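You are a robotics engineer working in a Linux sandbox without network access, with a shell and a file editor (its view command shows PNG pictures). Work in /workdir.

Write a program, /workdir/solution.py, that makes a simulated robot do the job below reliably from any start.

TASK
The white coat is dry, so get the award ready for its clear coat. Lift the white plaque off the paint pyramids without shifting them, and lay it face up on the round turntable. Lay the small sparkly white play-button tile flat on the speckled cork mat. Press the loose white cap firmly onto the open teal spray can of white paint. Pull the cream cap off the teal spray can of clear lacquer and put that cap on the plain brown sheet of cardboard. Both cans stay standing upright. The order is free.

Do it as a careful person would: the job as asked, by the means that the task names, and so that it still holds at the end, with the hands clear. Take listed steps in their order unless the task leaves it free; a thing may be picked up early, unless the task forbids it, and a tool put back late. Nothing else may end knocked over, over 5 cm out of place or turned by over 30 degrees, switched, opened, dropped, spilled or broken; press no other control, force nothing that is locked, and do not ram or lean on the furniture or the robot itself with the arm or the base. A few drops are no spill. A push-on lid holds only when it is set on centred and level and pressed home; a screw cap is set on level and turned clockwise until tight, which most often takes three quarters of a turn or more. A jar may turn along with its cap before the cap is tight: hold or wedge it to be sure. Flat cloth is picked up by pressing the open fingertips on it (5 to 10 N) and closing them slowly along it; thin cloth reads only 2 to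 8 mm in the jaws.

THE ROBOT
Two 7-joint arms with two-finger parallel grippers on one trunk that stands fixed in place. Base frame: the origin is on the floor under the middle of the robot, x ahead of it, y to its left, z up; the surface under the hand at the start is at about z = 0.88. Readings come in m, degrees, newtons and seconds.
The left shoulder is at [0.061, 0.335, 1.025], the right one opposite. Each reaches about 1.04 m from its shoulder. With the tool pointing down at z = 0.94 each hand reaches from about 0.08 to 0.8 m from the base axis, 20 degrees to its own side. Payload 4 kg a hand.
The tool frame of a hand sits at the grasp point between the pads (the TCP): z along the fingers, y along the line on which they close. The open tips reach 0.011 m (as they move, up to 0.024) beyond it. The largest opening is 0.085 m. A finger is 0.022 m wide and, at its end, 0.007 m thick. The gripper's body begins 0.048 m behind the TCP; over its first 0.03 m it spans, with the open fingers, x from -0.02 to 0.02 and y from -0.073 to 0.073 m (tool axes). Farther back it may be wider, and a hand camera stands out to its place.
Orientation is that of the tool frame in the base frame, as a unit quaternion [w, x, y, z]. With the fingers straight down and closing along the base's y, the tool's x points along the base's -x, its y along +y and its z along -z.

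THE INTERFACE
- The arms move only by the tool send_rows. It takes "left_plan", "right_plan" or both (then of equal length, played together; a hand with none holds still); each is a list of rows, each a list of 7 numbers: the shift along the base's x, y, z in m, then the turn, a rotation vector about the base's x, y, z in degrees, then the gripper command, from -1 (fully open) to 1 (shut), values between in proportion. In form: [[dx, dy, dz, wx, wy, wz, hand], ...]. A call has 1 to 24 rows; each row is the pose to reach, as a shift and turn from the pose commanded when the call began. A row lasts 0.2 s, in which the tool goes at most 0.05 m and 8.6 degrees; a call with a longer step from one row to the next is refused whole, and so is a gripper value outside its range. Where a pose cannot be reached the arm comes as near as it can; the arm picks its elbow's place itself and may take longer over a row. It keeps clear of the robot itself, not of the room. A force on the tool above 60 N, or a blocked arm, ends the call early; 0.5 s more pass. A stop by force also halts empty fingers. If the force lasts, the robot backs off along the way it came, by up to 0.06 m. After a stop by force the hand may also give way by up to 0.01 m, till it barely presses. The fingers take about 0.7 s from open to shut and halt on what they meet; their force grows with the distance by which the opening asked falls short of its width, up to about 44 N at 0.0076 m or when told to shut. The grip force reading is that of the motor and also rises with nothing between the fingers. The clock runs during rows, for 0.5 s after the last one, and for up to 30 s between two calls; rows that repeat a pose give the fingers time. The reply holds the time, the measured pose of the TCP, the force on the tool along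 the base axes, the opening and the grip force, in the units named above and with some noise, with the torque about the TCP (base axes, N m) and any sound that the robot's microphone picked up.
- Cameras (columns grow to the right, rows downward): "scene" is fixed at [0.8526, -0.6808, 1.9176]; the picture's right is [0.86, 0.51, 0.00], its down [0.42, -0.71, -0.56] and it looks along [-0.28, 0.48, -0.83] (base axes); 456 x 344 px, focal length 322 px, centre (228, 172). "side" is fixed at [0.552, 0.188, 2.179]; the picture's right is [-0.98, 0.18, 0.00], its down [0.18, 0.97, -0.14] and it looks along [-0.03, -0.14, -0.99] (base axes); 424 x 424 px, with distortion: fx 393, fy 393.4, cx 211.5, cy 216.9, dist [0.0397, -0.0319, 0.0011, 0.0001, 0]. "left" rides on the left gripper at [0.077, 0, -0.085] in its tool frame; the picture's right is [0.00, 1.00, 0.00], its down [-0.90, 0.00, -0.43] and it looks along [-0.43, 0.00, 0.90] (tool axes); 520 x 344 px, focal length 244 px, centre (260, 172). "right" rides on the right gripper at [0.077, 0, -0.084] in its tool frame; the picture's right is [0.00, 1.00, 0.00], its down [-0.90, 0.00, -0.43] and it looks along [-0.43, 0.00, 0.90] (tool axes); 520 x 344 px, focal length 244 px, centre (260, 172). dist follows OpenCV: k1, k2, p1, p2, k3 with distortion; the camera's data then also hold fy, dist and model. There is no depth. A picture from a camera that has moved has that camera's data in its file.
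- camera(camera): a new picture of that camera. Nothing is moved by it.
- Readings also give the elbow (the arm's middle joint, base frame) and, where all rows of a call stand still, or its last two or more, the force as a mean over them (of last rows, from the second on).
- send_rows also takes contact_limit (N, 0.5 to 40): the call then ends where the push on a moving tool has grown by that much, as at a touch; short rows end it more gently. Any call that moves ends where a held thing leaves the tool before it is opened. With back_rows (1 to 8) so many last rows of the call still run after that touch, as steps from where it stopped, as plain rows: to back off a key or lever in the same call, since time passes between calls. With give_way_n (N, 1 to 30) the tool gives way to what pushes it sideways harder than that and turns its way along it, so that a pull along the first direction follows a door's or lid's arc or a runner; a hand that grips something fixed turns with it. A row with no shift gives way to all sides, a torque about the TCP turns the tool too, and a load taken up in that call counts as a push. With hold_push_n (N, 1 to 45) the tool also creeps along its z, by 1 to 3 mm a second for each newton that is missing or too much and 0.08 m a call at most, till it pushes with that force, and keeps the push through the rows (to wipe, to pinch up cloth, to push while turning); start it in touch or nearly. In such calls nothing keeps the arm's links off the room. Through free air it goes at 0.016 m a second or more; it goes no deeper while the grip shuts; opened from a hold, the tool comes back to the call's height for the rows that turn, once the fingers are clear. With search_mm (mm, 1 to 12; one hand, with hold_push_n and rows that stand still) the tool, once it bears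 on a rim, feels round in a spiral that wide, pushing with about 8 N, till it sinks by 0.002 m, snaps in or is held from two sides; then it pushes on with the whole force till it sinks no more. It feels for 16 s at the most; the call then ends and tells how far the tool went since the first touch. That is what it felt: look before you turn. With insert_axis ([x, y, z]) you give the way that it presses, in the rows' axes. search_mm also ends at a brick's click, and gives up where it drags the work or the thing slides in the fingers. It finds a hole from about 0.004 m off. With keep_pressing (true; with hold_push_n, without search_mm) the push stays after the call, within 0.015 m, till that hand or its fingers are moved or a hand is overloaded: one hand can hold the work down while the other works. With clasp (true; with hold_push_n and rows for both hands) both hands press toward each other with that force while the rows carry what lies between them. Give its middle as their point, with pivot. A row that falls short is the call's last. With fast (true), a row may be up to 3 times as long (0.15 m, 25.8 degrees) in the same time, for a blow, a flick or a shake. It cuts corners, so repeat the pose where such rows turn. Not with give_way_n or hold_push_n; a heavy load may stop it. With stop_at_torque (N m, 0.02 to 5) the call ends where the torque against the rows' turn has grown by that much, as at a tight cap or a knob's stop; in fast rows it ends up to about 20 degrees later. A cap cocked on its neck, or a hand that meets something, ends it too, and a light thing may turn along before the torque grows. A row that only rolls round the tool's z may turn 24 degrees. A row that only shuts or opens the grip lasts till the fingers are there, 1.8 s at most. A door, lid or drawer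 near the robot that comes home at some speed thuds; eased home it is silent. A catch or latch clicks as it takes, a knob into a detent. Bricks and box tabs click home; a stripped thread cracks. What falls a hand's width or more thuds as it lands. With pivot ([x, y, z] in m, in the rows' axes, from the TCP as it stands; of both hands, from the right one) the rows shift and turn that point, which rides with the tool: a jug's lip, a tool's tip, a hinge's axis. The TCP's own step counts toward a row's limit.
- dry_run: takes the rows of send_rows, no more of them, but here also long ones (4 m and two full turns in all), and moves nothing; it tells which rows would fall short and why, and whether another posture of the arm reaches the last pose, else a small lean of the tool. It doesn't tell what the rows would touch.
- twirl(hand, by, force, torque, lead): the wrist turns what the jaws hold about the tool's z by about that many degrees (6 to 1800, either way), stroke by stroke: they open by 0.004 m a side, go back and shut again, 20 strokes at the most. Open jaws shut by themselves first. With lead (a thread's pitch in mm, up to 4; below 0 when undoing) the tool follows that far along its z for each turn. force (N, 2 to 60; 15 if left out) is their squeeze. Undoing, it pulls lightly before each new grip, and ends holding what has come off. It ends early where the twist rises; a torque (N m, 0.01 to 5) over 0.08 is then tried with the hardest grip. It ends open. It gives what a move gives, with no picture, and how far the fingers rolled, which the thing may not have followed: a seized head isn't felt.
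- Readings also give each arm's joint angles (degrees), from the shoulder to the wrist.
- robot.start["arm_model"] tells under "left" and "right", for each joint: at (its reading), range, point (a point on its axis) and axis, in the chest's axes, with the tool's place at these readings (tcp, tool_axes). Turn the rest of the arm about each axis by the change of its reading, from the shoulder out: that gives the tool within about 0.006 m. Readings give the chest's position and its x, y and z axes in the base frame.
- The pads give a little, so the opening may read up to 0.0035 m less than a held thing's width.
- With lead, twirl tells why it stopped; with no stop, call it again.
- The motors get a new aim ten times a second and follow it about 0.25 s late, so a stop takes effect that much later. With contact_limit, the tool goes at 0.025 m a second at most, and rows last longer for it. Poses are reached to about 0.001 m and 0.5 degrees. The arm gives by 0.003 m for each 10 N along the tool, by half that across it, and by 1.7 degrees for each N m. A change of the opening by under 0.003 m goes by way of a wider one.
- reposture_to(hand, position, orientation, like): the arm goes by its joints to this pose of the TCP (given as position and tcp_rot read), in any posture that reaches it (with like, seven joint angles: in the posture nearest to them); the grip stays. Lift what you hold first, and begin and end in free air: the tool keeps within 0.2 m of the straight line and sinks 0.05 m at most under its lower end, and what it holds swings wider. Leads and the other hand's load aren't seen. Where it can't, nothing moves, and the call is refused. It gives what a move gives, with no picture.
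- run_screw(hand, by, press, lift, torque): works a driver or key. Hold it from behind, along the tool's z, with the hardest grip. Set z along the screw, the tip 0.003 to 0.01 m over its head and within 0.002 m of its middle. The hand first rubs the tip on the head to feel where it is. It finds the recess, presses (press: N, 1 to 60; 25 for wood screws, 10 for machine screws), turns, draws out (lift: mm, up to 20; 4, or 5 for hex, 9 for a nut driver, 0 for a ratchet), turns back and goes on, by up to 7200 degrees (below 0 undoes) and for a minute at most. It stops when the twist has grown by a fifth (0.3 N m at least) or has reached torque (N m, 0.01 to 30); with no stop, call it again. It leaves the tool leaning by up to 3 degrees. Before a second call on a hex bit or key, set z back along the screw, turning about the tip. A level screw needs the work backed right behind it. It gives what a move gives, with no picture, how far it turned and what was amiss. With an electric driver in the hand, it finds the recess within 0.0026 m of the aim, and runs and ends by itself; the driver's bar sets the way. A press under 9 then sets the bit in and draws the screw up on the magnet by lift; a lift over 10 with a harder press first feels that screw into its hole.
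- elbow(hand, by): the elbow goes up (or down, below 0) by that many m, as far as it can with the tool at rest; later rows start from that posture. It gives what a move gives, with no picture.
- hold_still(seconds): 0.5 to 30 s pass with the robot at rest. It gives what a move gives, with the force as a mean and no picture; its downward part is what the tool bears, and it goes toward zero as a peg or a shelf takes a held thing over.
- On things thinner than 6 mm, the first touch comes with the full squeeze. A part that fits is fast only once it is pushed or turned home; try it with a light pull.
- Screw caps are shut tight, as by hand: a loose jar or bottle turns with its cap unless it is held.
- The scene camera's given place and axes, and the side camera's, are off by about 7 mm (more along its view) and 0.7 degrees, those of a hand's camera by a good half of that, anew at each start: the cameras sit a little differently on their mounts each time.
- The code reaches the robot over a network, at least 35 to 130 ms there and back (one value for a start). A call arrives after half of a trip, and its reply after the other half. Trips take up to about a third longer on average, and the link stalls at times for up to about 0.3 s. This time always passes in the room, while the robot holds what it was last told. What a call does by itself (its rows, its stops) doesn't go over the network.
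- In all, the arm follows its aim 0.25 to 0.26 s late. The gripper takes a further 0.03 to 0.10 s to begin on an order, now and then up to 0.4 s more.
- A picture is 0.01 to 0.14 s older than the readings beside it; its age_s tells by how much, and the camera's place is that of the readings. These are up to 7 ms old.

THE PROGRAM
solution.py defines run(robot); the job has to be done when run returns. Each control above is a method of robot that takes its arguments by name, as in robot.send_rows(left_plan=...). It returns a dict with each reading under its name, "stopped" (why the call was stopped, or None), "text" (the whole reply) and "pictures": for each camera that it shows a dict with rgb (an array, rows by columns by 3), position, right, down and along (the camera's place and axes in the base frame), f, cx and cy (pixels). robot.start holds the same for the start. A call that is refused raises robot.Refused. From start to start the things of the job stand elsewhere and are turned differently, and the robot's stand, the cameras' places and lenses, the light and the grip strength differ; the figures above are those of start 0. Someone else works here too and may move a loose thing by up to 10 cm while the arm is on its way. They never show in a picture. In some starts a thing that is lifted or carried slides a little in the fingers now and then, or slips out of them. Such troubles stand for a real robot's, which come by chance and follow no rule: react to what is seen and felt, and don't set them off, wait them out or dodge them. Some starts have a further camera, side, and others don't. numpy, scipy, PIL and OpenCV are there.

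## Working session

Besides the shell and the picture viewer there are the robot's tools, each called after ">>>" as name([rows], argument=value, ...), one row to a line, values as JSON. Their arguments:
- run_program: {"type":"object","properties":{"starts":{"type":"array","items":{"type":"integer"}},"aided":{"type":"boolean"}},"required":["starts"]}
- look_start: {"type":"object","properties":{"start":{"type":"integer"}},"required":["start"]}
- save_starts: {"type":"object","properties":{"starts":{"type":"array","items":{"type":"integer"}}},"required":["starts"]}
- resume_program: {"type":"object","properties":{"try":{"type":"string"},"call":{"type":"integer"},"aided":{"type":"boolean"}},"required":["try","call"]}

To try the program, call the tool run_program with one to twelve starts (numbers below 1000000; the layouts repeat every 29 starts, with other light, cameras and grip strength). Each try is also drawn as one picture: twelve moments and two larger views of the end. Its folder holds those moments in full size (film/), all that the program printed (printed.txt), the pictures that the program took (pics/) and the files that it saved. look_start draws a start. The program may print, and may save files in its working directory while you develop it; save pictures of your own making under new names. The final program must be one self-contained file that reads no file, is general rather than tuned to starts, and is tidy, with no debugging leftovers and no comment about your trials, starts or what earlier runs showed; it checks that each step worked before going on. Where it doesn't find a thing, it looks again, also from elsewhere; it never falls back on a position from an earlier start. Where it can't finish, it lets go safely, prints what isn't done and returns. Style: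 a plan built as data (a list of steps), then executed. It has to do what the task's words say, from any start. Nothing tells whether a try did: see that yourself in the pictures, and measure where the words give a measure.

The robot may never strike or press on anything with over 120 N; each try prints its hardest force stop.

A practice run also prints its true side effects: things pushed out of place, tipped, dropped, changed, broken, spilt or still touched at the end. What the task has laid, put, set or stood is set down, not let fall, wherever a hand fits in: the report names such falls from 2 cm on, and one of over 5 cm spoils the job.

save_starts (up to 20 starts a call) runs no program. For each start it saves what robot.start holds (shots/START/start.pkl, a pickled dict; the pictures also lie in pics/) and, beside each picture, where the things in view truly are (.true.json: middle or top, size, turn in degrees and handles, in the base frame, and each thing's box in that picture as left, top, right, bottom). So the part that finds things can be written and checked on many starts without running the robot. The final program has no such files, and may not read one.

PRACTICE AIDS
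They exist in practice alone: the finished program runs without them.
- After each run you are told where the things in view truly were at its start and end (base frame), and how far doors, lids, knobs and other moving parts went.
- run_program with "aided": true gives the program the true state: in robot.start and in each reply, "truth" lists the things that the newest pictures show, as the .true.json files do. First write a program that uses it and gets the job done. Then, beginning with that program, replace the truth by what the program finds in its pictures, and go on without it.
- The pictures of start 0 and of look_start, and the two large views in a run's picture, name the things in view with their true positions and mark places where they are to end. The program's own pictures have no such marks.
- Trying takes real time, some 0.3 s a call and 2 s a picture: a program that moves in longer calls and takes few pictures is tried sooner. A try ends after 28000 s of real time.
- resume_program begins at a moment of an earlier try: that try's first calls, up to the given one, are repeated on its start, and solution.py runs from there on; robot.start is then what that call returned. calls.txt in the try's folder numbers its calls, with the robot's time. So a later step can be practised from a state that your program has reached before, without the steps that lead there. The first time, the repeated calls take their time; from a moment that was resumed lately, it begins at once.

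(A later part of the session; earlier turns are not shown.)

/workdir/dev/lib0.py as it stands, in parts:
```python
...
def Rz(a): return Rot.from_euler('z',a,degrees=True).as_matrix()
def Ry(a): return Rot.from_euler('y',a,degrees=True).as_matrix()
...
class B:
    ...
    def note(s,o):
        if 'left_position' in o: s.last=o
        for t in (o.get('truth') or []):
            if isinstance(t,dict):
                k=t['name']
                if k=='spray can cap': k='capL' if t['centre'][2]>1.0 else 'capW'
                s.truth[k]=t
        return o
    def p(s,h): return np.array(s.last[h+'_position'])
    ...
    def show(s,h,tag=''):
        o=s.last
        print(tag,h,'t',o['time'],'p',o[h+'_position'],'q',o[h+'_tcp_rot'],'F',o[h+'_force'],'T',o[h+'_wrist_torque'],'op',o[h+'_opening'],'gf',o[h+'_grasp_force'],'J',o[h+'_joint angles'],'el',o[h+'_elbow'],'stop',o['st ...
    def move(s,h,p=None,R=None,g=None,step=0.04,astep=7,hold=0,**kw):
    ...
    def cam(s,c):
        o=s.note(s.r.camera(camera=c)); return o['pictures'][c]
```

View /workdir/dev/m.png

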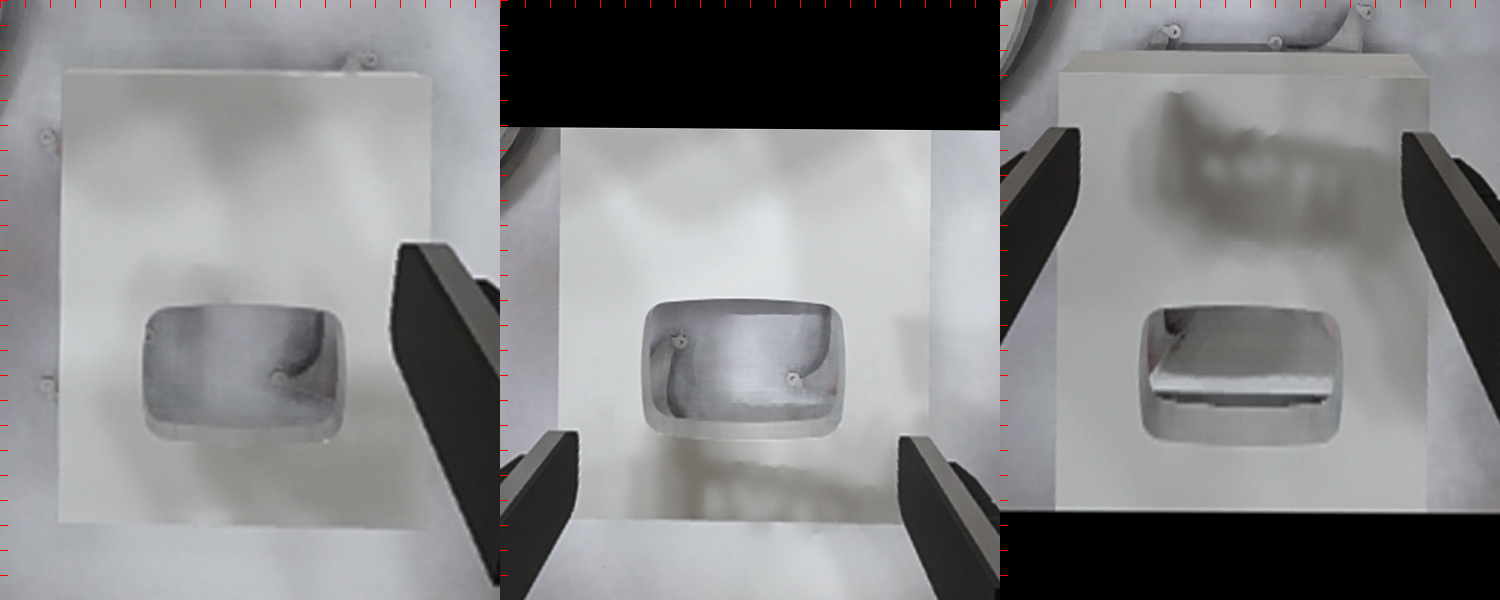

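```bash
cd /workdir/dev; cat >> lib0.py <<'E'
def tool(heading,tilt=0.):
    """fingers lean by tilt toward heading; camera on the heading side / on top"""
    return Rz(heading)@Ry(-tilt)@np.diag([1.,-1,-1])
def roll(b,h,deg):
    R=b.R(h); n=int(np.ceil(abs(deg)/20)); ax=R[:,2]
    return b.note(b.r.send_rows(**{h+'_plan':[[0,0,0,*map(float,ax*deg*i/n),b.g[h]] for i in range(1,n+1)]}))
def tr(b,*names):
    o=b.note(b.r.camera(camera='side'))
    for t in o['truth']:
        if any(n in t['name'] for n in names): print('   ',t['name'],t.get('centre'),t.get('yaw'),t.get('tilt'),t.get('foot_top_z'))
def still(b,h,tag=''):
    b.note(b.r.hold_still(seconds=0.6)); b.show(h,tag)
E
cat > e2.py <<'E'
def run(robot):
    b=B(robot); T=dict(b.truth)
    o=roll(b,'left',-150); b.show('left'); print(o['text'])
    b.move('left',[0.35,0.3,1.2],tool(-10,10)); b.show('left')
    o=roll(b,'right',-100); b.show('right')
    P=np.array(T['painted plaque']['centre']); G=P+[0.0725,0,0]
    b.move('right',[G[0],G[1],1.0],tool(90,0),g=-0.4); b.move('right',[G[0],G[1],1.0],tool(90,0)); still(b,'right','above'); b.cam('right')
    b.move('right',[G[0],G[1],0.942],tool(90,0),contact_limit=4); b.show('right'); b.cam('right')
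    for g in [0,0.15,0.25,0.35,0.5,1]:
        b.move('right',g=g); b.show('right',g)
    tr(b,'plaque','pyr')
    for dz in [0.003,0.003,0.005,0.02]:
        b.move('right',b.p('right')+[0,0,dz],step=0.005); still(b,'right','lift'); tr(b,'plaque')
    b.cam('right'); b.cam('scene')
    C=np.array(T['turntable']['top'])
    b.move('right',[C[0]+0.0725,C[1],b.p('right')[2]],step=0.025); still(b,'right'); tr(b,'plaque','pyr'); b.cam('right')
    b.move('right',[C[0]+0.0725,C[1],0.91],contact_limit=5,step=0.004); still(b,'right'); tr(b,'plaque')
    b.move('right',g=-0.3); b.move('right',b.p('right')+[0,0,0.1]); tr(b,'plaque','pyr')
    b.move('right',[0.6,-0.27,1.15],tool(5,35),g=-1); b.show('right'); b.cam('right')
    L=np.array(T['lacquer spray can']['centre']); R=tool(5,38); G=np.array([L[0],L[1],1.064])
    b.move('right',G-0.07*R[:,2],R); b.move('right',G-0.07*R[:,2],R); b.show('right'); b.cam('right')
    b.move('right',G,R,step=0.015); b.show('right'); b.cam('right'); b.cam('scene')
    b.move('right',g=1); still(b,'right')
    b.move('right',G+[0,0,0.01],R,step=0.003); still(b,'right'); tr(b,'lacq','cap'); b.cam('right')
    b.move('right',G,R,step=0.003); still(b,'right')
    b.move('right',g=-1)
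    b.move('right',G-0.07*R[:,2],R)
E
cat lib0.py e2.py > ../solution.py
```

```text
(no output)
```

>>> run_program(starts=[0], aided=true)

```text
start 0: the program ran to its end; ended at 69 s after 59 calls; force stops 0; side effects: none; picture: runs/004_start0/film.png
truly, at the start (base frame, m): painted plaque middle [0.589, -0.023, 0.936], turned -90.0 degrees; turntable top [0.46, -0.25, 0.909], turned -90.0 degrees; opal play button middle [0.39, 0.07, 0.883], turned -90.0 degrees; cork mat top [0.437, 0.451, 0.885], turned 84.0 degrees; white paint spray can middle [0.705, 0.265, 0.97], turned -105.0 degrees; lacquer spray can middle [0.848, -0.271, 0.97], turned 62.0 degrees; cardboard scrap middle [0.433, -0.489, 0.881], turned 158.0 degrees; turntable plate middle [0.46, -0.25, 0.902], turned to 0.0 degrees (shut 0.0, open 360.0); paint pyramid middle [0.543, -0.085, 0.903], turned -79.0 degrees; spray can cap middle [0.44, 0.2, 0.905], turned -90.0 degrees; paint pyramid middle [0.526, 0.02, 0.903], turned -91.0 degrees; paint pyramid middle [0.667, -0.084, 0.903], turned -82.0 degrees; white paint nozzle middle [0.705, 0.265, 1.072], slid to -0.0 (shut 0.0, open 0.003); used tape loop middle [0.621, -0.284, 0.888], turned -95.0 degrees; paint pyramid middle [0.648, 0.03, 0.903], turned -52.0 degrees
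truly, at the end (base frame, m): painted plaque middle [0.461, -0.25, 0.918], turned -90.0 degrees; turntable top [0.46, -0.25, 0.909], turned -89.0 degrees; opal play button middle [0.39, 0.07, 0.883], turned -90.0 degrees; cork mat top [0.437, 0.451, 0.885], turned 84.0 degrees; white paint spray can middle [0.705, 0.265, 0.97], turned -105.0 degrees; lacquer spray can middle [0.846, -0.27, 0.97], turned 62.0 degrees; cardboard scrap middle [0.433, -0.489, 0.881], turned 158.0 degrees; spray can cap middle [0.846, -0.27, 1.061], turned 62.0 degrees; used tape loop middle [0.621, -0.284, 0.888], turned -95.0 degrees; spray can cap middle [0.44, 0.2, 0.905], turned -90.0 degrees; paint pyramid middle [0.667, -0.084, 0.903], turned -82.0 degrees; bag of rags middle [0.939, -0.558, 1.01]; cork mat middle [0.437, 0.451, 0.882], turned 85.0 degrees; white paint nozzle middle [0.705, 0.265, 1.072], slid to -0.0 (shut 0.0, open 0.003); paint pyramid middle [0.543, -0.085, 0.903], turned -79.0 degrees; turntable plate middle [0.46, -0.25, 0.902], turned to 0.5 degrees (shut 0.0, open 360.0)
truly, parts that move: turntable plate turns from 0 (shut) to 360 (open) degrees: 0 at the start, 0 to 0.5 on the way, 0.5 at the end; white paint nozzle slides from 0 (shut) to 3 (open) mm: -0 at the start, -0 to -0 on the way, -0 at the end
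t pyramid [0.543, -0.085, 0.903] -79.0 0 [0.88, 0.927]
    paint pyramid [0.667, -0.084, 0.903] -82.0 0 [0.88, 0.927]
    paint pyramid [0.526, 0.02, 0.903] -91.0 0 [0.88, 0.927]
    paint pyramid [0.648, 0.03, 0.903] -52.0 0 [0.88, 0.927]
STOP stopped in row 13 (right hand): the force on the tool changed by as much as was asked; the commanded pose now lies on the row's line, as far along as the tool got
 right t 45.6 p [0.5332, -0.2504, 0.9331] q [0.002, 0.708, 0.706, -0.002] F [-0.9, 0.7, -2.4] T [-0.01, -0.13, -0.04] op 0.0315 gf 43.6 J [-25.1, 44.2, -63.0, 88.1, 40.7, 73.2, 46.2] el [0.3166, -0.4608, 1.3304] stop None
    painted plaque [0.46, -0.25, 0.922] -90.0 1 [0.912, 0.932]
    painted plaque [0.461, -0.25, 0.918] -90.0 0 [0.909, 0.928]
    paint pyramid [0.543, -0.085, 0.903] -79.0 0 [0.88, 0.927]
    paint pyramid [0.667, -0.084, 0.903] -82.0 0 [0.88, 0.927]
    paint pyramid [0.526, 0.02, 0.903] -91.0 0 [0.88, 0.927]
    paint pyramid [0.648, 0.03, 0.903] -52.0 0 [0.88, 0.927]
 right t 51.9 p [0.5984, -0.2699, 1.1488] q [-0.015, 0.953, 0.04, 0.301] F [-0.5, -0.2, -1.0] T [0.02, -0.04, 0.04] op 0.0847 gf 0.0 J [-36.5, 12.8, -53.9, 89.0, 19.8, 49.5, -17.0] el [0.1257, -0.3921, 1.4361] stop None
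 right t 55.2 p [0.8067, -0.275, 1.1192] q [-0.015, 0.945, 0.04, 0.323] F [-0.7, 0.8, 0.9] T [0.02, -0.03, 0.0] op 0.0847 gf 0.1 J [-14.0, 41.3, -43.3, 53.8, 37.6, 56.8, -17.7] el [0.3222, -0.4044, 1.3428] stop None
 right t 57.0 p [0.8489, -0.2702, 1.0658] q [-0.014, 0.944, 0.042, 0.327] F [0.0, 0.1, 0.8] T [-0.01, -0.01, 0.0] op 0.0847 gf 0.1 J [-10.8, 48.0, -40.2, 50.5, 39.7, 52.5, -17.8] el [0.365, -0.3919, 1.3119] stop None
 right t 60.2 p [0.8486, -0.2711, 1.0663] q [-0.015, 0.944, 0.044, 0.328] F [1.5, 0.4, 3.3] T [0.01, 0.06, -0.06] op 0.0641 gf 43.2 J [-11.2, 47.9, -40.5, 50.8, 39.5, 52.2, -17.4] el [0.36, -0.3942, 1.3135] stop None
 right t 62.7 p [0.8487, -0.2703, 1.0706] q [-0.014, 0.945, 0.04, 0.324] F [-0.4, -0.5, -3.8] T [-0.03, 0.0, 0.02] op 0.0641 gf 43.5 J [-10.6, 48.0, -40.4, 49.2, 39.2, 53.8, -17.2] el [0.3635, -0.3932, 1.3083] stop None
    lacquer spray can [0.847, -0.27, 0.975] 62.0 0 [0.884, 1.065]
    spray can cap [0.848, -0.27, 1.066] 62.0 0 [1.04, 1.091]
    spray can cap [0.44, 0.2, 0.905] -90.0 0 [0.88, 0.93]
 right t 66.2 p [0.8472, -0.2704, 1.0665] q [-0.014, 0.944, 0.04, 0.326] F [-0.7, 0.0, 2.7] T [0.01, -0.03, -0.02] op 0.0641 gf 43.2 J [-10.9, 47.7, -40.1, 50.7, 39.4, 52.6, -17.8] el [0.3596, -0.3962, 1.3104] stop None
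```

```bash
cd /workdir/runs/; cat $(ls -d */ | tail -1)printed.txt
```

```text
 left t 3.3 p [0.3344, 0.1732, 1.2399] q [0.0, 0.966, -0.257, -0.002] F [-1.0, 1.2, 0.2] T [0.02, 0.0, -0.01] op 0.085 gf 0.0 J [20.4, 3.2, -9.9, 67.4, 0.5, 109.7, -0.3] el [0.0847, 0.3282, 1.4456] stop None
time: 3.3
left_position: [0.3344, 0.1732, 1.2399]
left_tcp_rot: [0.0, 0.966, -0.257, -0.002]
left_force: [-1.0, 1.2, 0.2]
left_wrist_torque: [0.02, 0.0, -0.01]
left_opening: 0.085
left_grasp_force: 0.0
left_joint angles: [20.4, 3.2, -9.9, 67.4, 0.5, 109.7, -0.3]
left_elbow: [0.0847, 0.3282, 1.4456]
right_position: [0.3544, -0.1265, 1.172]
right_tcp_rot: [0.0, 0.0, 1.0, 0.0]
right_force: [0.0, -0.2, -0.1]
right_wrist_torque: [0.0, -0.02, 0.02]
right_opening: 0.0851
right_grasp_force: 0.1
right_joint angles: [27.7, 6.5, -8.0, 76.5, 1.0, 97.0, 144.5]
right_elbow: [0.1033, -0.313, 1.4458]
left joints allow a turn about the tool's z of: [170.0, -170.0]
chest position: [0.0001, -0.0, 1.025]
chest axes: [[1.0, 0.0, 0.0], [0.0, 1.0, 0.0], [0.0, 0.0, 1.0]]
 left t 4.8 p [0.3488, 0.3003, 1.2006] q [0.008, 0.992, -0.09, 0.089] F [-0.2, -0.7, -0.8] T [0.04, -0.01, 0.0] op 0.085 gf 0.0 J [8.2, -9.9, 2.8, 87.8, -0.4, 91.9, 4.8] el [-0.0107, 0.3472, 1.4392] stop None
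 right t 8.4 p [0.3537, -0.1263, 1.1713] q [0.0, -0.651, 0.759, -0.001] F [0.0, 0.1, 0.5] T [0.02, -0.03, 0.0] op 0.0851 gf 0.1 J [-11.6, 44.1, -115.0, 75.6, 45.5, 117.6, 175.1] el [0.34, -0.4034, 1.3308] stop None
above right t 16.9 p [0.6607, -0.0226, 0.9995] q [-0.001, 0.706, 0.708, 0.0] F [-0.1, 0.2, -0.1] T [-0.01, 0.0, -0.02] op 0.0591 gf 0.0 J [24.1, 65.4, -49.8, 9.0, 47.0, 108.6, 58.8] el [0.4079, -0.1811, 1.2024] stop None
 right t 19.9 p [0.6621, -0.0231, 0.9422] q [-0.001, 0.708, 0.706, -0.002] F [0.7, -0.1, -0.6] T [-0.01, 0.02, 0.01] op 0.0591 gf 0.1 J [17.7, 65.1, -52.9, 26.7, 46.8, 97.6, 50.9] el [0.423, -0.224, 1.2075] stop None
0 right t 21.1 p [0.662, -0.0228, 0.9425] q [0.004, 0.708, 0.706, -0.003] F [0.3, 0.7, -0.3] T [0.04, 0.0, 0.0] op 0.0423 gf 0.1 J [18.0, 65.0, -52.6, 26.8, 47.1, 97.6, 50.7] el [0.4233, -0.2216, 1.2063] stop None
0.15 right t 22.2 p [0.662, -0.0228, 0.9425] q [0.004, 0.708, 0.706, -0.003] F [-0.1, 0.7, 0.6] T [0.02, -0.01, 0.0] op 0.0363 gf 0.1 J [18.0, 65.0, -52.6, 26.8, 47.1, 97.6, 50.7] el [0.4233, -0.2216, 1.2063] stop None
0.25 right t 23.2 p [0.662, -0.0228, 0.9425] q [0.004, 0.708, 0.706, -0.003] F [-0.4, 0.0, -0.3] T [0.02, 0.03, 0.03] op 0.0323 gf 0.0 J [18.0, 65.0, -52.6, 26.8, 47.1, 97.6, 50.7] el [0.4233, -0.2216, 1.2063] stop None
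0.35 right t 24.2 p [0.662, -0.0229, 0.9425] q [0.004, 0.708, 0.706, -0.003] F [0.4, 0.0, 0.4] T [0.04, 0.0, 0.03] op 0.0315 gf 16.3 J [18.0, 65.0, -52.6, 26.9, 47.1, 97.6, 50.7] el [0.4233, -0.2216, 1.2063] stop None
0.5 right t 25.1 p [0.662, -0.0229, 0.9426] q [0.004, 0.708, 0.706, -0.003] F [0.4, 0.2, 0.0] T [-0.06, -0.03, -0.01] op 0.0315 gf 42.5 J [18.0, 65.0, -52.6, 26.9, 47.1, 97.6, 50.7] el [0.4261, -0.2186, 1.2091] stop None
1 right t 25.9 p [0.662, -0.0229, 0.9426] q [0.004, 0.708, 0.706, -0.003] F [-0.5, 0.5, 0.8] T [-0.01, -0.02, 0.02] op 0.0315 gf 42.4 J [18.0, 65.0, -52.6, 26.9, 47.1, 97.6, 50.7] el [0.4261, -0.2186, 1.2091] stop None
    painted plaque [0.589, -0.023, 0.936] -90.0 0 [0.927, 0.946]
    paint pyramid [0.667, -0.084, 0.903] -82.0 0 [0.88, 0.927]
    paint pyramid [0.648, 0.03, 0.903] -52.0 0 [0.88, 0.927]
    paint pyramid [0.543, -0.085, 0.903] -79.0 0 [0.88, 0.927]
    paint pyramid [0.526, 0.02, 0.903] -91.0 0 [0.88, 0.927]
lift right t 28.1 p [0.6627, -0.0229, 0.945] q [0.005, 0.708, 0.706, -0.001] F [0.9, 0.4, -1.5] T [0.06, -0.19, -0.01] op 0.0315 gf 42.1 J [18.1, 64.9, -52.5, 26.6, 47.1, 97.7, 50.8] el [0.4225, -0.2191, 1.2081] stop None
    painted plaque [0.59, -0.023, 0.939] -90.0 0 [0.929, 0.949]
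lift right t 30.8 p [0.6628, -0.0228, 0.9485] q [0.002, 0.708, 0.706, -0.002] F [-0.3, 0.2, -1.9] T [-0.01, -0.18, 0.01] op 0.0315 gf 42.3 J [18.5, 65.1, -52.5, 25.0, 46.9, 98.8, 51.6] el [0.4243, -0.2145, 1.2054] stop None
    painted plaque [0.59, -0.023, 0.943] -90.0 0 [0.933, 0.953]
lift right t 33.3 p [0.6629, -0.0224, 0.953] q [0.002, 0.708, 0.706, -0.002] F [-0.1, 0.2, -2.4] T [0.0, -0.14, -0.02] op 0.0315 gf 42.1 J [19.0, 65.1, -52.3, 23.7, 46.9, 99.6, 52.1] el [0.4202, -0.2111, 1.2047] stop None
    painted plaque [0.59, -0.022, 0.947] -90.0 0 [0.937, 0.957]
lift right t 36.3 p [0.6629, -0.0229, 0.973] q [0.002, 0.708, 0.706, -0.002] F [-0.1, -0.3, -2.5] T [0.0, -0.18, 0.0] op 0.0315 gf 42.6 J [20.8, 65.0, -51.6, 18.3, 47.0, 103.2, 54.4] el [0.4178, -0.2024, 1.2053] stop None
    painted plaque [0.59, -0.023, 0.967] -90.0 0 [0.957, 0.977]
 right t 40.8 p [0.5313, -0.2492, 0.9741] q [0.002, 0.708, 0.706, -0.002] F [0.3, 0.7, -2.1] T [-0.01, -0.16, -0.01] op 0.0315 gf 42.9 J [-25.6, 41.8, -65.5, 84.2, 38.5, 78.7, 47.9] el [0.304, -0.4593, 1.342] stop None
    painted plaque [0.458, -0.249, 0.963] -90.0 1 [0.953, 0.974]
    paint pyramid [0.543, -0.085, 0.903] -79.0 0 [0.88, 0.927]
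    paint pyramid [0.667, -0.084, 0.903] -82.0 0 [0.88, 0.927]
    paint pyramid [0.526, 0.02, 0.903] -91.0 0 [0.88, 0.927]
    paint pyramid [0.648, 0.03, 0.903] -52.0 0 [0.88, 0.927]
STOP stopped in row 13 (right hand): the force on the tool changed by as much as was asked; the commanded pose now lies on the row's line, as far along as the tool got
 right t 45.6 p [0.5332, -0.2504, 0.9331] q [0.002, 0.708, 0.706, -0.002] F [-0.9, 0.7, -2.4] T [-0.01, -0.13, -0.04] op 0.0315 gf 43.6 J [-25.1, 44.2, -63.0, 88.1, 40.7, 73.2, 46.2] el [0.3166, -0.4608, 1.3304] stop None
    painted plaque [0.46, -0.25, 0.922] -90.0 1 [0.912, 0.932]
    painted plaque [0.461, -0.25, 0.918] -90.0 0 [0.909, 0.928]
    paint pyramid [0.543, -0.085, 0.903] -79.0 0 [0.88, 0.927]
    paint pyramid [0.667, -0.084, 0.903] -82.0 0 [0.88, 0.927]
    paint pyramid [0.526, 0.02, 0.903] -91.0 0 [0.88, 0.927]
    paint pyramid [0.648, 0.03, 0.903] -52.0 0 [0.88, 0.927]
 right t 51.9 p [0.5984, -0.2699, 1.1488] q [-0.015, 0.953, 0.04, 0.301] F [-0.5, -0.2, -1.0] T [0.02, -0.04, 0.04] op 0.0847 gf 0.0 J [-36.5, 12.8, -53.9, 89.0, 19.8, 49.5, -17.0] el [0.1257, -0.3921, 1.4361] stop None
 right t 55.2 p [0.8067, -0.275, 1.1192] q [-0.015, 0.945, 0.04, 0.323] F [-0.7, 0.8, 0.9] T [0.02, -0.03, 0.0] op 0.0847 gf 0.1 J [-14.0, 41.3, -43.3, 53.8, 37.6, 56.8, -17.7] el [0.3222, -0.4044, 1.3428] stop None
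 right t 57.0 p [0.8489, -0.2702, 1.0658] q [-0.014, 0.944, 0.042, 0.327] F [0.0, 0.1, 0.8] T [-0.01, -0.01, 0.0] op 0.0847 gf 0.1 J [-10.8, 48.0, -40.2, 50.5, 39.7, 52.5, -17.8] el [0.365, -0.3919, 1.3119] stop None
 right t 60.2 p [0.8486, -0.2711, 1.0663] q [-0.015, 0.944, 0.044, 0.328] F [1.5, 0.4, 3.3] T [0.01, 0.06, -0.06] op 0.0641 gf 43.2 J [-11.2, 47.9, -40.5, 50.8, 39.5, 52.2, -17.4] el [0.36, -0.3942, 1.3135] stop None
 right t 62.7 p [0.8487, -0.2703, 1.0706] q [-0.014, 0.945, 0.04, 0.324] F [-0.4, -0.5, -3.8] T [-0.03, 0.0, 0.02] op 0.0641 gf 43.5 J [-10.6, 48.0, -40.4, 49.2, 39.2, 53.8, -17.2] el [0.3635, -0.3932, 1.3083] stop None
    lacquer spray can [0.847, -0.27, 0.975] 62.0 0 [0.884, 1.065]
    spray can cap [0.848, -0.27, 1.066] 62.0 0 [1.04, 1.091]
    spray can cap [0.44, 0.2, 0.905] -90.0 0 [0.88, 0.93]
 right t 66.2 p [0.8472, -0.2704, 1.0665] q [-0.014, 0.944, 0.04, 0.326] F [-0.7, 0.0, 2.7] T [0.01, -0.03, -0.02] op 0.0641 gf 43.2 J [-10.9, 47.7, -40.1, 50.7, 39.4, 52.6, -17.8] el [0.3596, -0.3962, 1.3104] stop None
```

```bash
cd /workdir/dev; cat > e3.py <<'E'
def run(robot):
    b=B(robot); T=dict(b.truth)
    roll(b,'left',-150); roll(b,'right',145)
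    L=np.array(T['lacquer spray can']['centre']); W=np.array(T['white paint spray can']['centre'])
    C=np.array(T['capW']['centre']) if 'capW' in T else np.array(T['painted plaque']['centre'])+[-0.149,0.223,0]
    b.move('right',[0.45,-0.42,1.2],tool(0,15))
    # white cap
    R=tool(0,15); G=np.array([C[0],C[1],0.917])
    b.move('left',G-0.1*R[:,2],R); b.show('left'); b.cam('left')
    b.move('left',G,R,step=0.02); b.cam('left'); b.move('left',g=1); still(b,'left','cap grip')
    b.move('left',[C[0],C[1],1.13],R); still(b,'left'); tr(b,'cap')
    b.move('left',[W[0],W[1],1.13],R); b.move('left',[W[0],W[1],1.13],R); b.cam('left'); tr(b,'cap')
    b.move('left',[W[0],W[1],1.085],R,step=0.01); still(b,'left')
    for k in range(12):
        o=b.note(robot.send_rows(left_plan=[[0,0,-0.002,0,0,0,1]]*3)); b.show('left','press'); print([l for l in o['text'].split('\n') if 'sound' in l or 'click' in l or 'hear' in l], [k for k in o if not k.startswith(('left_','right_'))])
        if o['left_force'][2]>42: break
    tr(b,'cap','white')
    b.move('left',b.p('left')+[0,0,0.022],step=0.004); still(b,'left','pulltest'); tr(b,'cap','white')
    b.move('left',[W[0],W[1],1.073],step=0.004); still(b,'left'); b.move('left',g=-1)
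    b.move('left',b.p('left')-0.1*R[:,2]); b.cam('left')
    # hold the lacquer can
    hd=np.degrees(np.arctan2(L[1]-0.335,L[0]-0.061)); R=tool(hd,78); G=np.array([L[0],L[1],0.985])
    b.move('left',[0.45,0.05,1.2],tool(hd,30)); b.show('left')
    P=G-0.1*R[:,2]
    b.move('left',P+[0,0,0.1],R); b.show('left'); b.move('left',P,R); b.show('left'); b.cam('left')
    b.move('left',G,R,step=0.02); b.show('left'); b.move('left',g=1); still(b,'left','can grip'); b.cam('left')
    R=tool(0,20); G=np.array([L[0],L[1],1.068])
    b.move('right',G-0.08*R[:,2],R); b.show('right'); b.cam('right'); b.move('right',G,R,step=0.02); b.show('right'); b.move('right',g=1); still(b,'right'); b.cam('scene'); b.cam('side')
    for k in range(12):
        o=b.note(robot.send_rows(right_plan=[[0,0,0.002,0,0,0,1]]*3)); b.show('right','pull'); print('    left',o['left_force'],o['left_position'],[k for k in o if not k.startswith(('left_','right_'))])
    b.move('right',b.p('right')+[0,0,0.05],step=0.01); tr(b,'cap','lacq'); b.cam('left')
E
cat lib0.py e3.py > ../solution.py
```

```text
(no output)
```

>>> run_program(starts=[1,5], aided=true)

```text
start 1: the program ran to its end; ended at 81 s after 69 calls; force stops 0; side effects: lacquer can is still touched; lacquer can/cap is still touched; picture: runs/005_start1/film.png
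truly, at the start (base frame, m): painted plaque middle [0.539, 0.027, 0.936], turned -90.0 degrees; turntable top [0.41, -0.2, 0.909], turned -90.0 degrees; opal play button middle [0.374, 0.151, 0.883], turned 101.0 degrees; cork mat top [0.411, 0.504, 0.885], turned 0.0 degrees; white paint spray can middle [0.618, 0.269, 0.97], turned -99.0 degrees; lacquer spray can middle [0.668, -0.277, 0.97], turned -1.0 degrees; cardboard scrap middle [0.489, -0.617, 0.881], turned -70.0 degrees; spray can cap middle [0.39, 0.25, 0.905], turned -90.0 degrees; turntable plate middle [0.41, -0.2, 0.902], turned to 0.0 degrees (shut 0.0, open 360.0); paint pyramid middle [0.493, -0.035, 0.903], turned -79.0 degrees; paint pyramid middle [0.476, 0.07, 0.903], turned -91.0 degrees; white paint nozzle middle [0.618, 0.269, 1.072], slid to -0.0 (shut 0.0, open 0.003); paint pyramid middle [0.617, -0.034, 0.903], turned -82.0 degrees; spray can cap middle [0.668, -0.277, 1.061], turned -1.0 degrees; used tape loop middle [0.571, -0.234, 0.888], turned -95.0 degrees; paint pyramid middle [0.598, 0.08, 0.903], turned -52.0 degrees
truly, at the end (base frame, m): painted plaque middle [0.539, 0.027, 0.936], turned -90.0 degrees; turntable top [0.41, -0.2, 0.909], turned -90.0 degrees; opal play button middle [0.374, 0.151, 0.883], turned 101.0 degrees; cork mat top [0.411, 0.504, 0.885], turned 0.0 degrees; white paint spray can middle [0.617, 0.271, 0.97], turned -99.0 degrees; lacquer spray can middle [0.668, -0.277, 0.971], turned -1.0 degrees; cardboard scrap middle [0.489, -0.617, 0.881], turned -70.0 degrees; spray can cap middle [0.667, -0.277, 1.136], turned -1.0 degrees; lacquer nozzle middle [0.667, -0.276, 1.072], slid to -0.0 (shut 0.0, open 0.003); used tape loop middle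 [0.571, -0.234, 0.888], turned -95.0 degrees; paint pyramid middle [0.617, -0.034, 0.903], turned -82.0 degrees; turntable plate middle [0.41, -0.2, 0.902], turned to 0.0 degrees (shut 0.0, open 360.0); paint pyramid middle [0.493, -0.035, 0.903], turned -79.0 degrees; bag of rags middle [0.889, -0.508, 1.01]; paint pyramid middle [0.598, 0.08, 0.903], turned -52.0 degrees; paint pyramid middle [0.476, 0.07, 0.903], turned -91.0 degrees
truly, parts that move: turntable plate turns from 0 (shut) to 360 (open) degrees: 0 at the start, 0 to 0 on the way, 0 at the end; white paint nozzle slides from 0 (shut) to 3 (open) mm: -0 at the start, -0 to -0 on the way, -0 at the end; lacquer nozzle slides from 0 (shut) to 3 (open) mm: -0 at the start, -0 to -0 on the way, -0 at the end
 q [0.0, 0.985, 0.002, 0.175] F [0.2, 0.3, -0.7] T [-0.01, 0.01, 0.0] op 0.0635 gf 43.4 J [35.5, 33.2, 55.7, 69.7, -32.5, 70.7, 16.5] el [0.2566, -0.1978, 1.3752] stop None
    left [-0.2, 0.1, -3.1] [0.6674, -0.2765, 0.9838] ['stopped', 'text', 'time', "right joints allow a turn about the tool's z of", 'chest position', 'chest axes', 'truth', 'pictures']
pull right t 74.1 p [0.6676, -0.277, 1.0827] q [0.0, 0.985, 0.002, 0.175] F [0.2, -0.2, -0.3] T [-0.02, 0.02, -0.02] op 0.0635 gf 43.5 J [35.4, 33.2, 55.7, 69.3, -32.4, 71.0, 16.4] el [0.2563, -0.2, 1.3753] stop None
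    left [0.0, -0.1, -2.8] [0.6674, -0.2766, 0.9839] ['stopped', 'text', 'time', "right joints allow a turn about the tool's z of", 'chest position', 'chest axes', 'truth', 'pictures']
pull right t 75.2 p [0.667, -0.2777, 1.0848] q [0.0, 0.985, 0.002, 0.175] F [0.3, 0.3, -0.7] T [-0.01, 0.03, 0.01] op 0.0635 gf 43.6 J [35.4, 33.0, 55.8, 69.2, -32.3, 71.3, 16.4] el [0.2538, -0.2, 1.376] stop None
    left [-0.1, 0.1, -3.4] [0.6674, -0.2766, 0.9839] ['stopped', 'text', 'time', "right joints allow a turn about the tool's z of", 'chest position', 'chest axes', 'truth', 'pictures']
pull right t 76.4 p [0.6677, -0.2774, 1.0874] q [0.0, 0.985, 0.002, 0.175] F [-0.2, -0.1, 1.0] T [0.01, 0.0, -0.02] op 0.0635 gf 44.2 J [35.2, 33.1, 55.7, 68.6, -32.3, 71.8, 16.1] el [0.2559, -0.2025, 1.3741] stop None
    left [0.2, 0.3, -2.0] [0.6674, -0.2766, 0.9839] ['stopped', 'text', 'time', "right joints allow a turn about the tool's z of", 'chest position', 'chest axes', 'truth', 'pictures']
pull right t 77.6 p [0.6675, -0.2773, 1.0894] q [0.0, 0.985, 0.002, 0.175] F [-0.2, 0.1, -0.1] T [-0.01, -0.01, -0.01] op 0.0635 gf 43.4 J [35.1, 33.0, 55.7, 68.2, -32.2, 72.1, 16.0] el [0.2565, -0.2015, 1.376] stop None
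    left [0.3, -0.4, -2.7] [0.6674, -0.2766, 0.9839] ['stopped', 'text', 'time', "right joints allow a turn about the tool's z of", 'chest position', 'chest axes', 'truth', 'pictures']
pull right t 78.8 p [0.6671, -0.2781, 1.0913] q [0.0, 0.985, 0.002, 0.175] F [0.6, 0.5, -0.3] T [0.0, -0.01, -0.02] op 0.0635 gf 43.0 J [35.1, 32.9, 55.7, 68.0, -32.1, 72.3, 16.0] el [0.2546, -0.2004, 1.3746] stop None
    left [0.1, 0.0, -2.6] [0.6674, -0.2766, 0.9839] ['stopped', 'text', 'time', "right joints allow a turn about the tool's z of", 'chest position', 'chest axes', 'truth', 'pictures']
    lacquer spray can [0.668, -0.277, 0.971] -1.0 0 [0.88, 1.062]
    spray can cap [0.667, -0.277, 1.136] -1.0 0 [1.111, 1.161]

start 5: the program ran to its end; ended at 82 s after 69 calls; force stops 0; side effects: lacquer can is still touched; lacquer can/cap is still touched; picture: runs/005_start5/film.png
truly, at the start (base frame, m): painted plaque middle [0.589, -0.023, 0.936], turned -90.0 degrees; turntable top [0.46, -0.25, 0.909], turned -90.0 degrees; opal play button middle [0.415, 0.094, 0.883], turned -166.0 degrees; cork mat top [0.502, 0.391, 0.885], turned 82.0 degrees; white paint spray can middle [0.714, 0.286, 0.97], turned -20.0 degrees; lacquer spray can middle [0.707, -0.197, 0.97], turned 76.0 degrees; cardboard scrap middle [0.404, -0.549, 0.881], turned 0.0 degrees; spray can cap middle [0.44, 0.2, 0.905], turned -90.0 degrees; paint pyramid middle [0.543, -0.085, 0.903], turned -79.0 degrees; turntable plate middle [0.46, -0.25, 0.902], turned to 0.0 degrees (shut 0.0, open 360.0); paint pyramid middle [0.526, 0.02, 0.903], turned -91.0 degrees; white paint nozzle middle [0.714, 0.286, 1.072], slid to -0.0 (shut 0.0, open 0.003); cork mat middle [0.502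, 0.391, 0.882], turned 83.0 degrees; spray can cap middle [0.707, -0.197, 1.061], turned 76.0 degrees; paint pyramid middle [0.667, -0.084, 0.903], turned -82.0 degrees; paint pyramid middle [0.648, 0.03, 0.903], turned -52.0 degrees
truly, at the end (base frame, m): painted plaque middle [0.589, -0.023, 0.936], turned -90.0 degrees; turntable top [0.46, -0.25, 0.909], turned -90.0 degrees; opal play button middle [0.415, 0.094, 0.883], turned -166.0 degrees; cork mat top [0.502, 0.391, 0.885], turned 82.0 degrees; white paint spray can middle [0.711, 0.286, 0.97], turned -20.0 degrees; lacquer spray can middle [0.706, -0.198, 0.971], turned 75.0 degrees; cardboard scrap middle [0.404, -0.549, 0.881], turned 0.0 degrees; spray can cap middle [0.707, -0.196, 1.135], turned 75.0 degrees; lacquer nozzle middle [0.707, -0.198, 1.072], slid to -0.0 (shut 0.0, open 0.003); paint pyramid middle [0.667, -0.084, 0.903], turned -82.0 degrees; used tape loop middle [0.621, -0.284, 0.888], turned -95.0 degrees; paint pyramid middle [0.648, 0.03, 0.903], turned -52.0 degrees; turntable plate middle [0.46, -0.25, 0.902], turned to 0.0 degrees (shut 0.0, open 360.0); paint pyramid middle [0.526, 0.02, 0.903], turned -91.0 degrees; bag of rags middle [0.939, -0.558, 1.01]
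truly, parts that move: turntable plate turns from 0 (shut) to 360 (open) degrees: 0 at the start, 0 to 0 on the way, 0 at the end; white paint nozzle slides from 0 (shut) to 3 (open) mm: -0 at the start, -0 to -0 on the way, -0 at the end; lacquer nozzle slides from 0 (shut) to 3 (open) mm: -0 at the start, -0 to -0 on the way, -0 at the end
0807] q [0.0, 0.984, 0.002, 0.176] F [0.2, 0.3, -0.6] T [-0.04, -0.03, 0.0] op 0.0654 gf 37.2 J [35.3, 39.8, 50.1, 55.9, -31.2, 75.0, 4.7] el [0.2882, -0.1792, 1.3491] stop None
    left [-0.9, -0.4, -1.2] [0.7054, -0.197, 0.9868] ['stopped', 'text', 'time', "right joints allow a turn about the tool's z of", 'chest position', 'chest axes', 'truth', 'pictures']
pull right t 75.3 p [0.7076, -0.1962, 1.0817] q [0.0, 0.984, 0.002, 0.176] F [0.0, 0.2, 0.5] T [-0.03, 0.0, -0.01] op 0.0654 gf 37.7 J [35.2, 39.7, 50.1, 55.7, -31.1, 75.1, 4.6] el [0.2882, -0.1792, 1.3491] stop None
    left [-1.5, -0.2, -0.1] [0.7054, -0.197, 0.9868] ['stopped', 'text', 'time', "right joints allow a turn about the tool's z of", 'chest position', 'chest axes', 'truth', 'pictures']
pull right t 76.5 p [0.7076, -0.1958, 1.0838] q [0.0, 0.984, 0.002, 0.176] F [-0.3, -0.7, 0.4] T [-0.03, 0.0, -0.02] op 0.0654 gf 37.2 J [35.1, 39.7, 50.1, 55.3, -31.1, 75.5, 4.5] el [0.2882, -0.1792, 1.3491] stop None
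    left [-0.4, 0.2, -1.3] [0.7054, -0.197, 0.9868] ['stopped', 'text', 'time', "right joints allow a turn about the tool's z of", 'chest position', 'chest axes', 'truth', 'pictures']
pull right t 77.7 p [0.7078, -0.196, 1.0855] q [0.0, 0.984, 0.002, 0.176] F [-0.2, 0.2, -0.4] T [0.03, 0.01, 0.0] op 0.0654 gf 37.7 J [35.0, 39.7, 50.0, 55.0, -31.1, 75.8, 4.4] el [0.2882, -0.1803, 1.3444] stop None
    left [-0.6, -0.2, -0.8] [0.7054, -0.197, 0.9868] ['stopped', 'text', 'time', "right joints allow a turn about the tool's z of", 'chest position', 'chest axes', 'truth', 'pictures']
pull right t 79.0 p [0.7076, -0.196, 1.0879] q [0.0, 0.984, 0.002, 0.176] F [-0.2, 0.3, -0.8] T [0.01, 0.0, -0.01] op 0.0654 gf 37.3 J [34.9, 39.6, 50.0, 54.5, -31.0, 76.2, 4.3] el [0.2874, -0.1809, 1.3457] stop None
    left [-1.3, -0.5, -0.5] [0.7054, -0.197, 0.9868] ['stopped', 'text', 'time', "right joints allow a turn about the tool's z of", 'chest position', 'chest axes', 'truth', 'pictures']
pull right t 80.2 p [0.7076, -0.1958, 1.0899] q [0.0, 0.984, 0.002, 0.176] F [-0.2, -0.2, -0.3] T [0.0, 0.02, 0.01] op 0.0654 gf 37.6 J [34.8, 39.6, 50.0, 54.2, -31.0, 76.6, 4.2] el [0.2873, -0.1829, 1.3483] stop None
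    left [-0.9, 0.0, -0.6] [0.7054, -0.197, 0.9868] ['stopped', 'text', 'time', "right joints allow a turn about the tool's z of", 'chest position', 'chest axes', 'truth', 'pictures']
    lacquer spray can [0.706, -0.198, 0.971] 75.0 0 [0.88, 1.061]
    spray can cap [0.707, -0.196, 1.135] 75.0 0 [1.11, 1.16]
```

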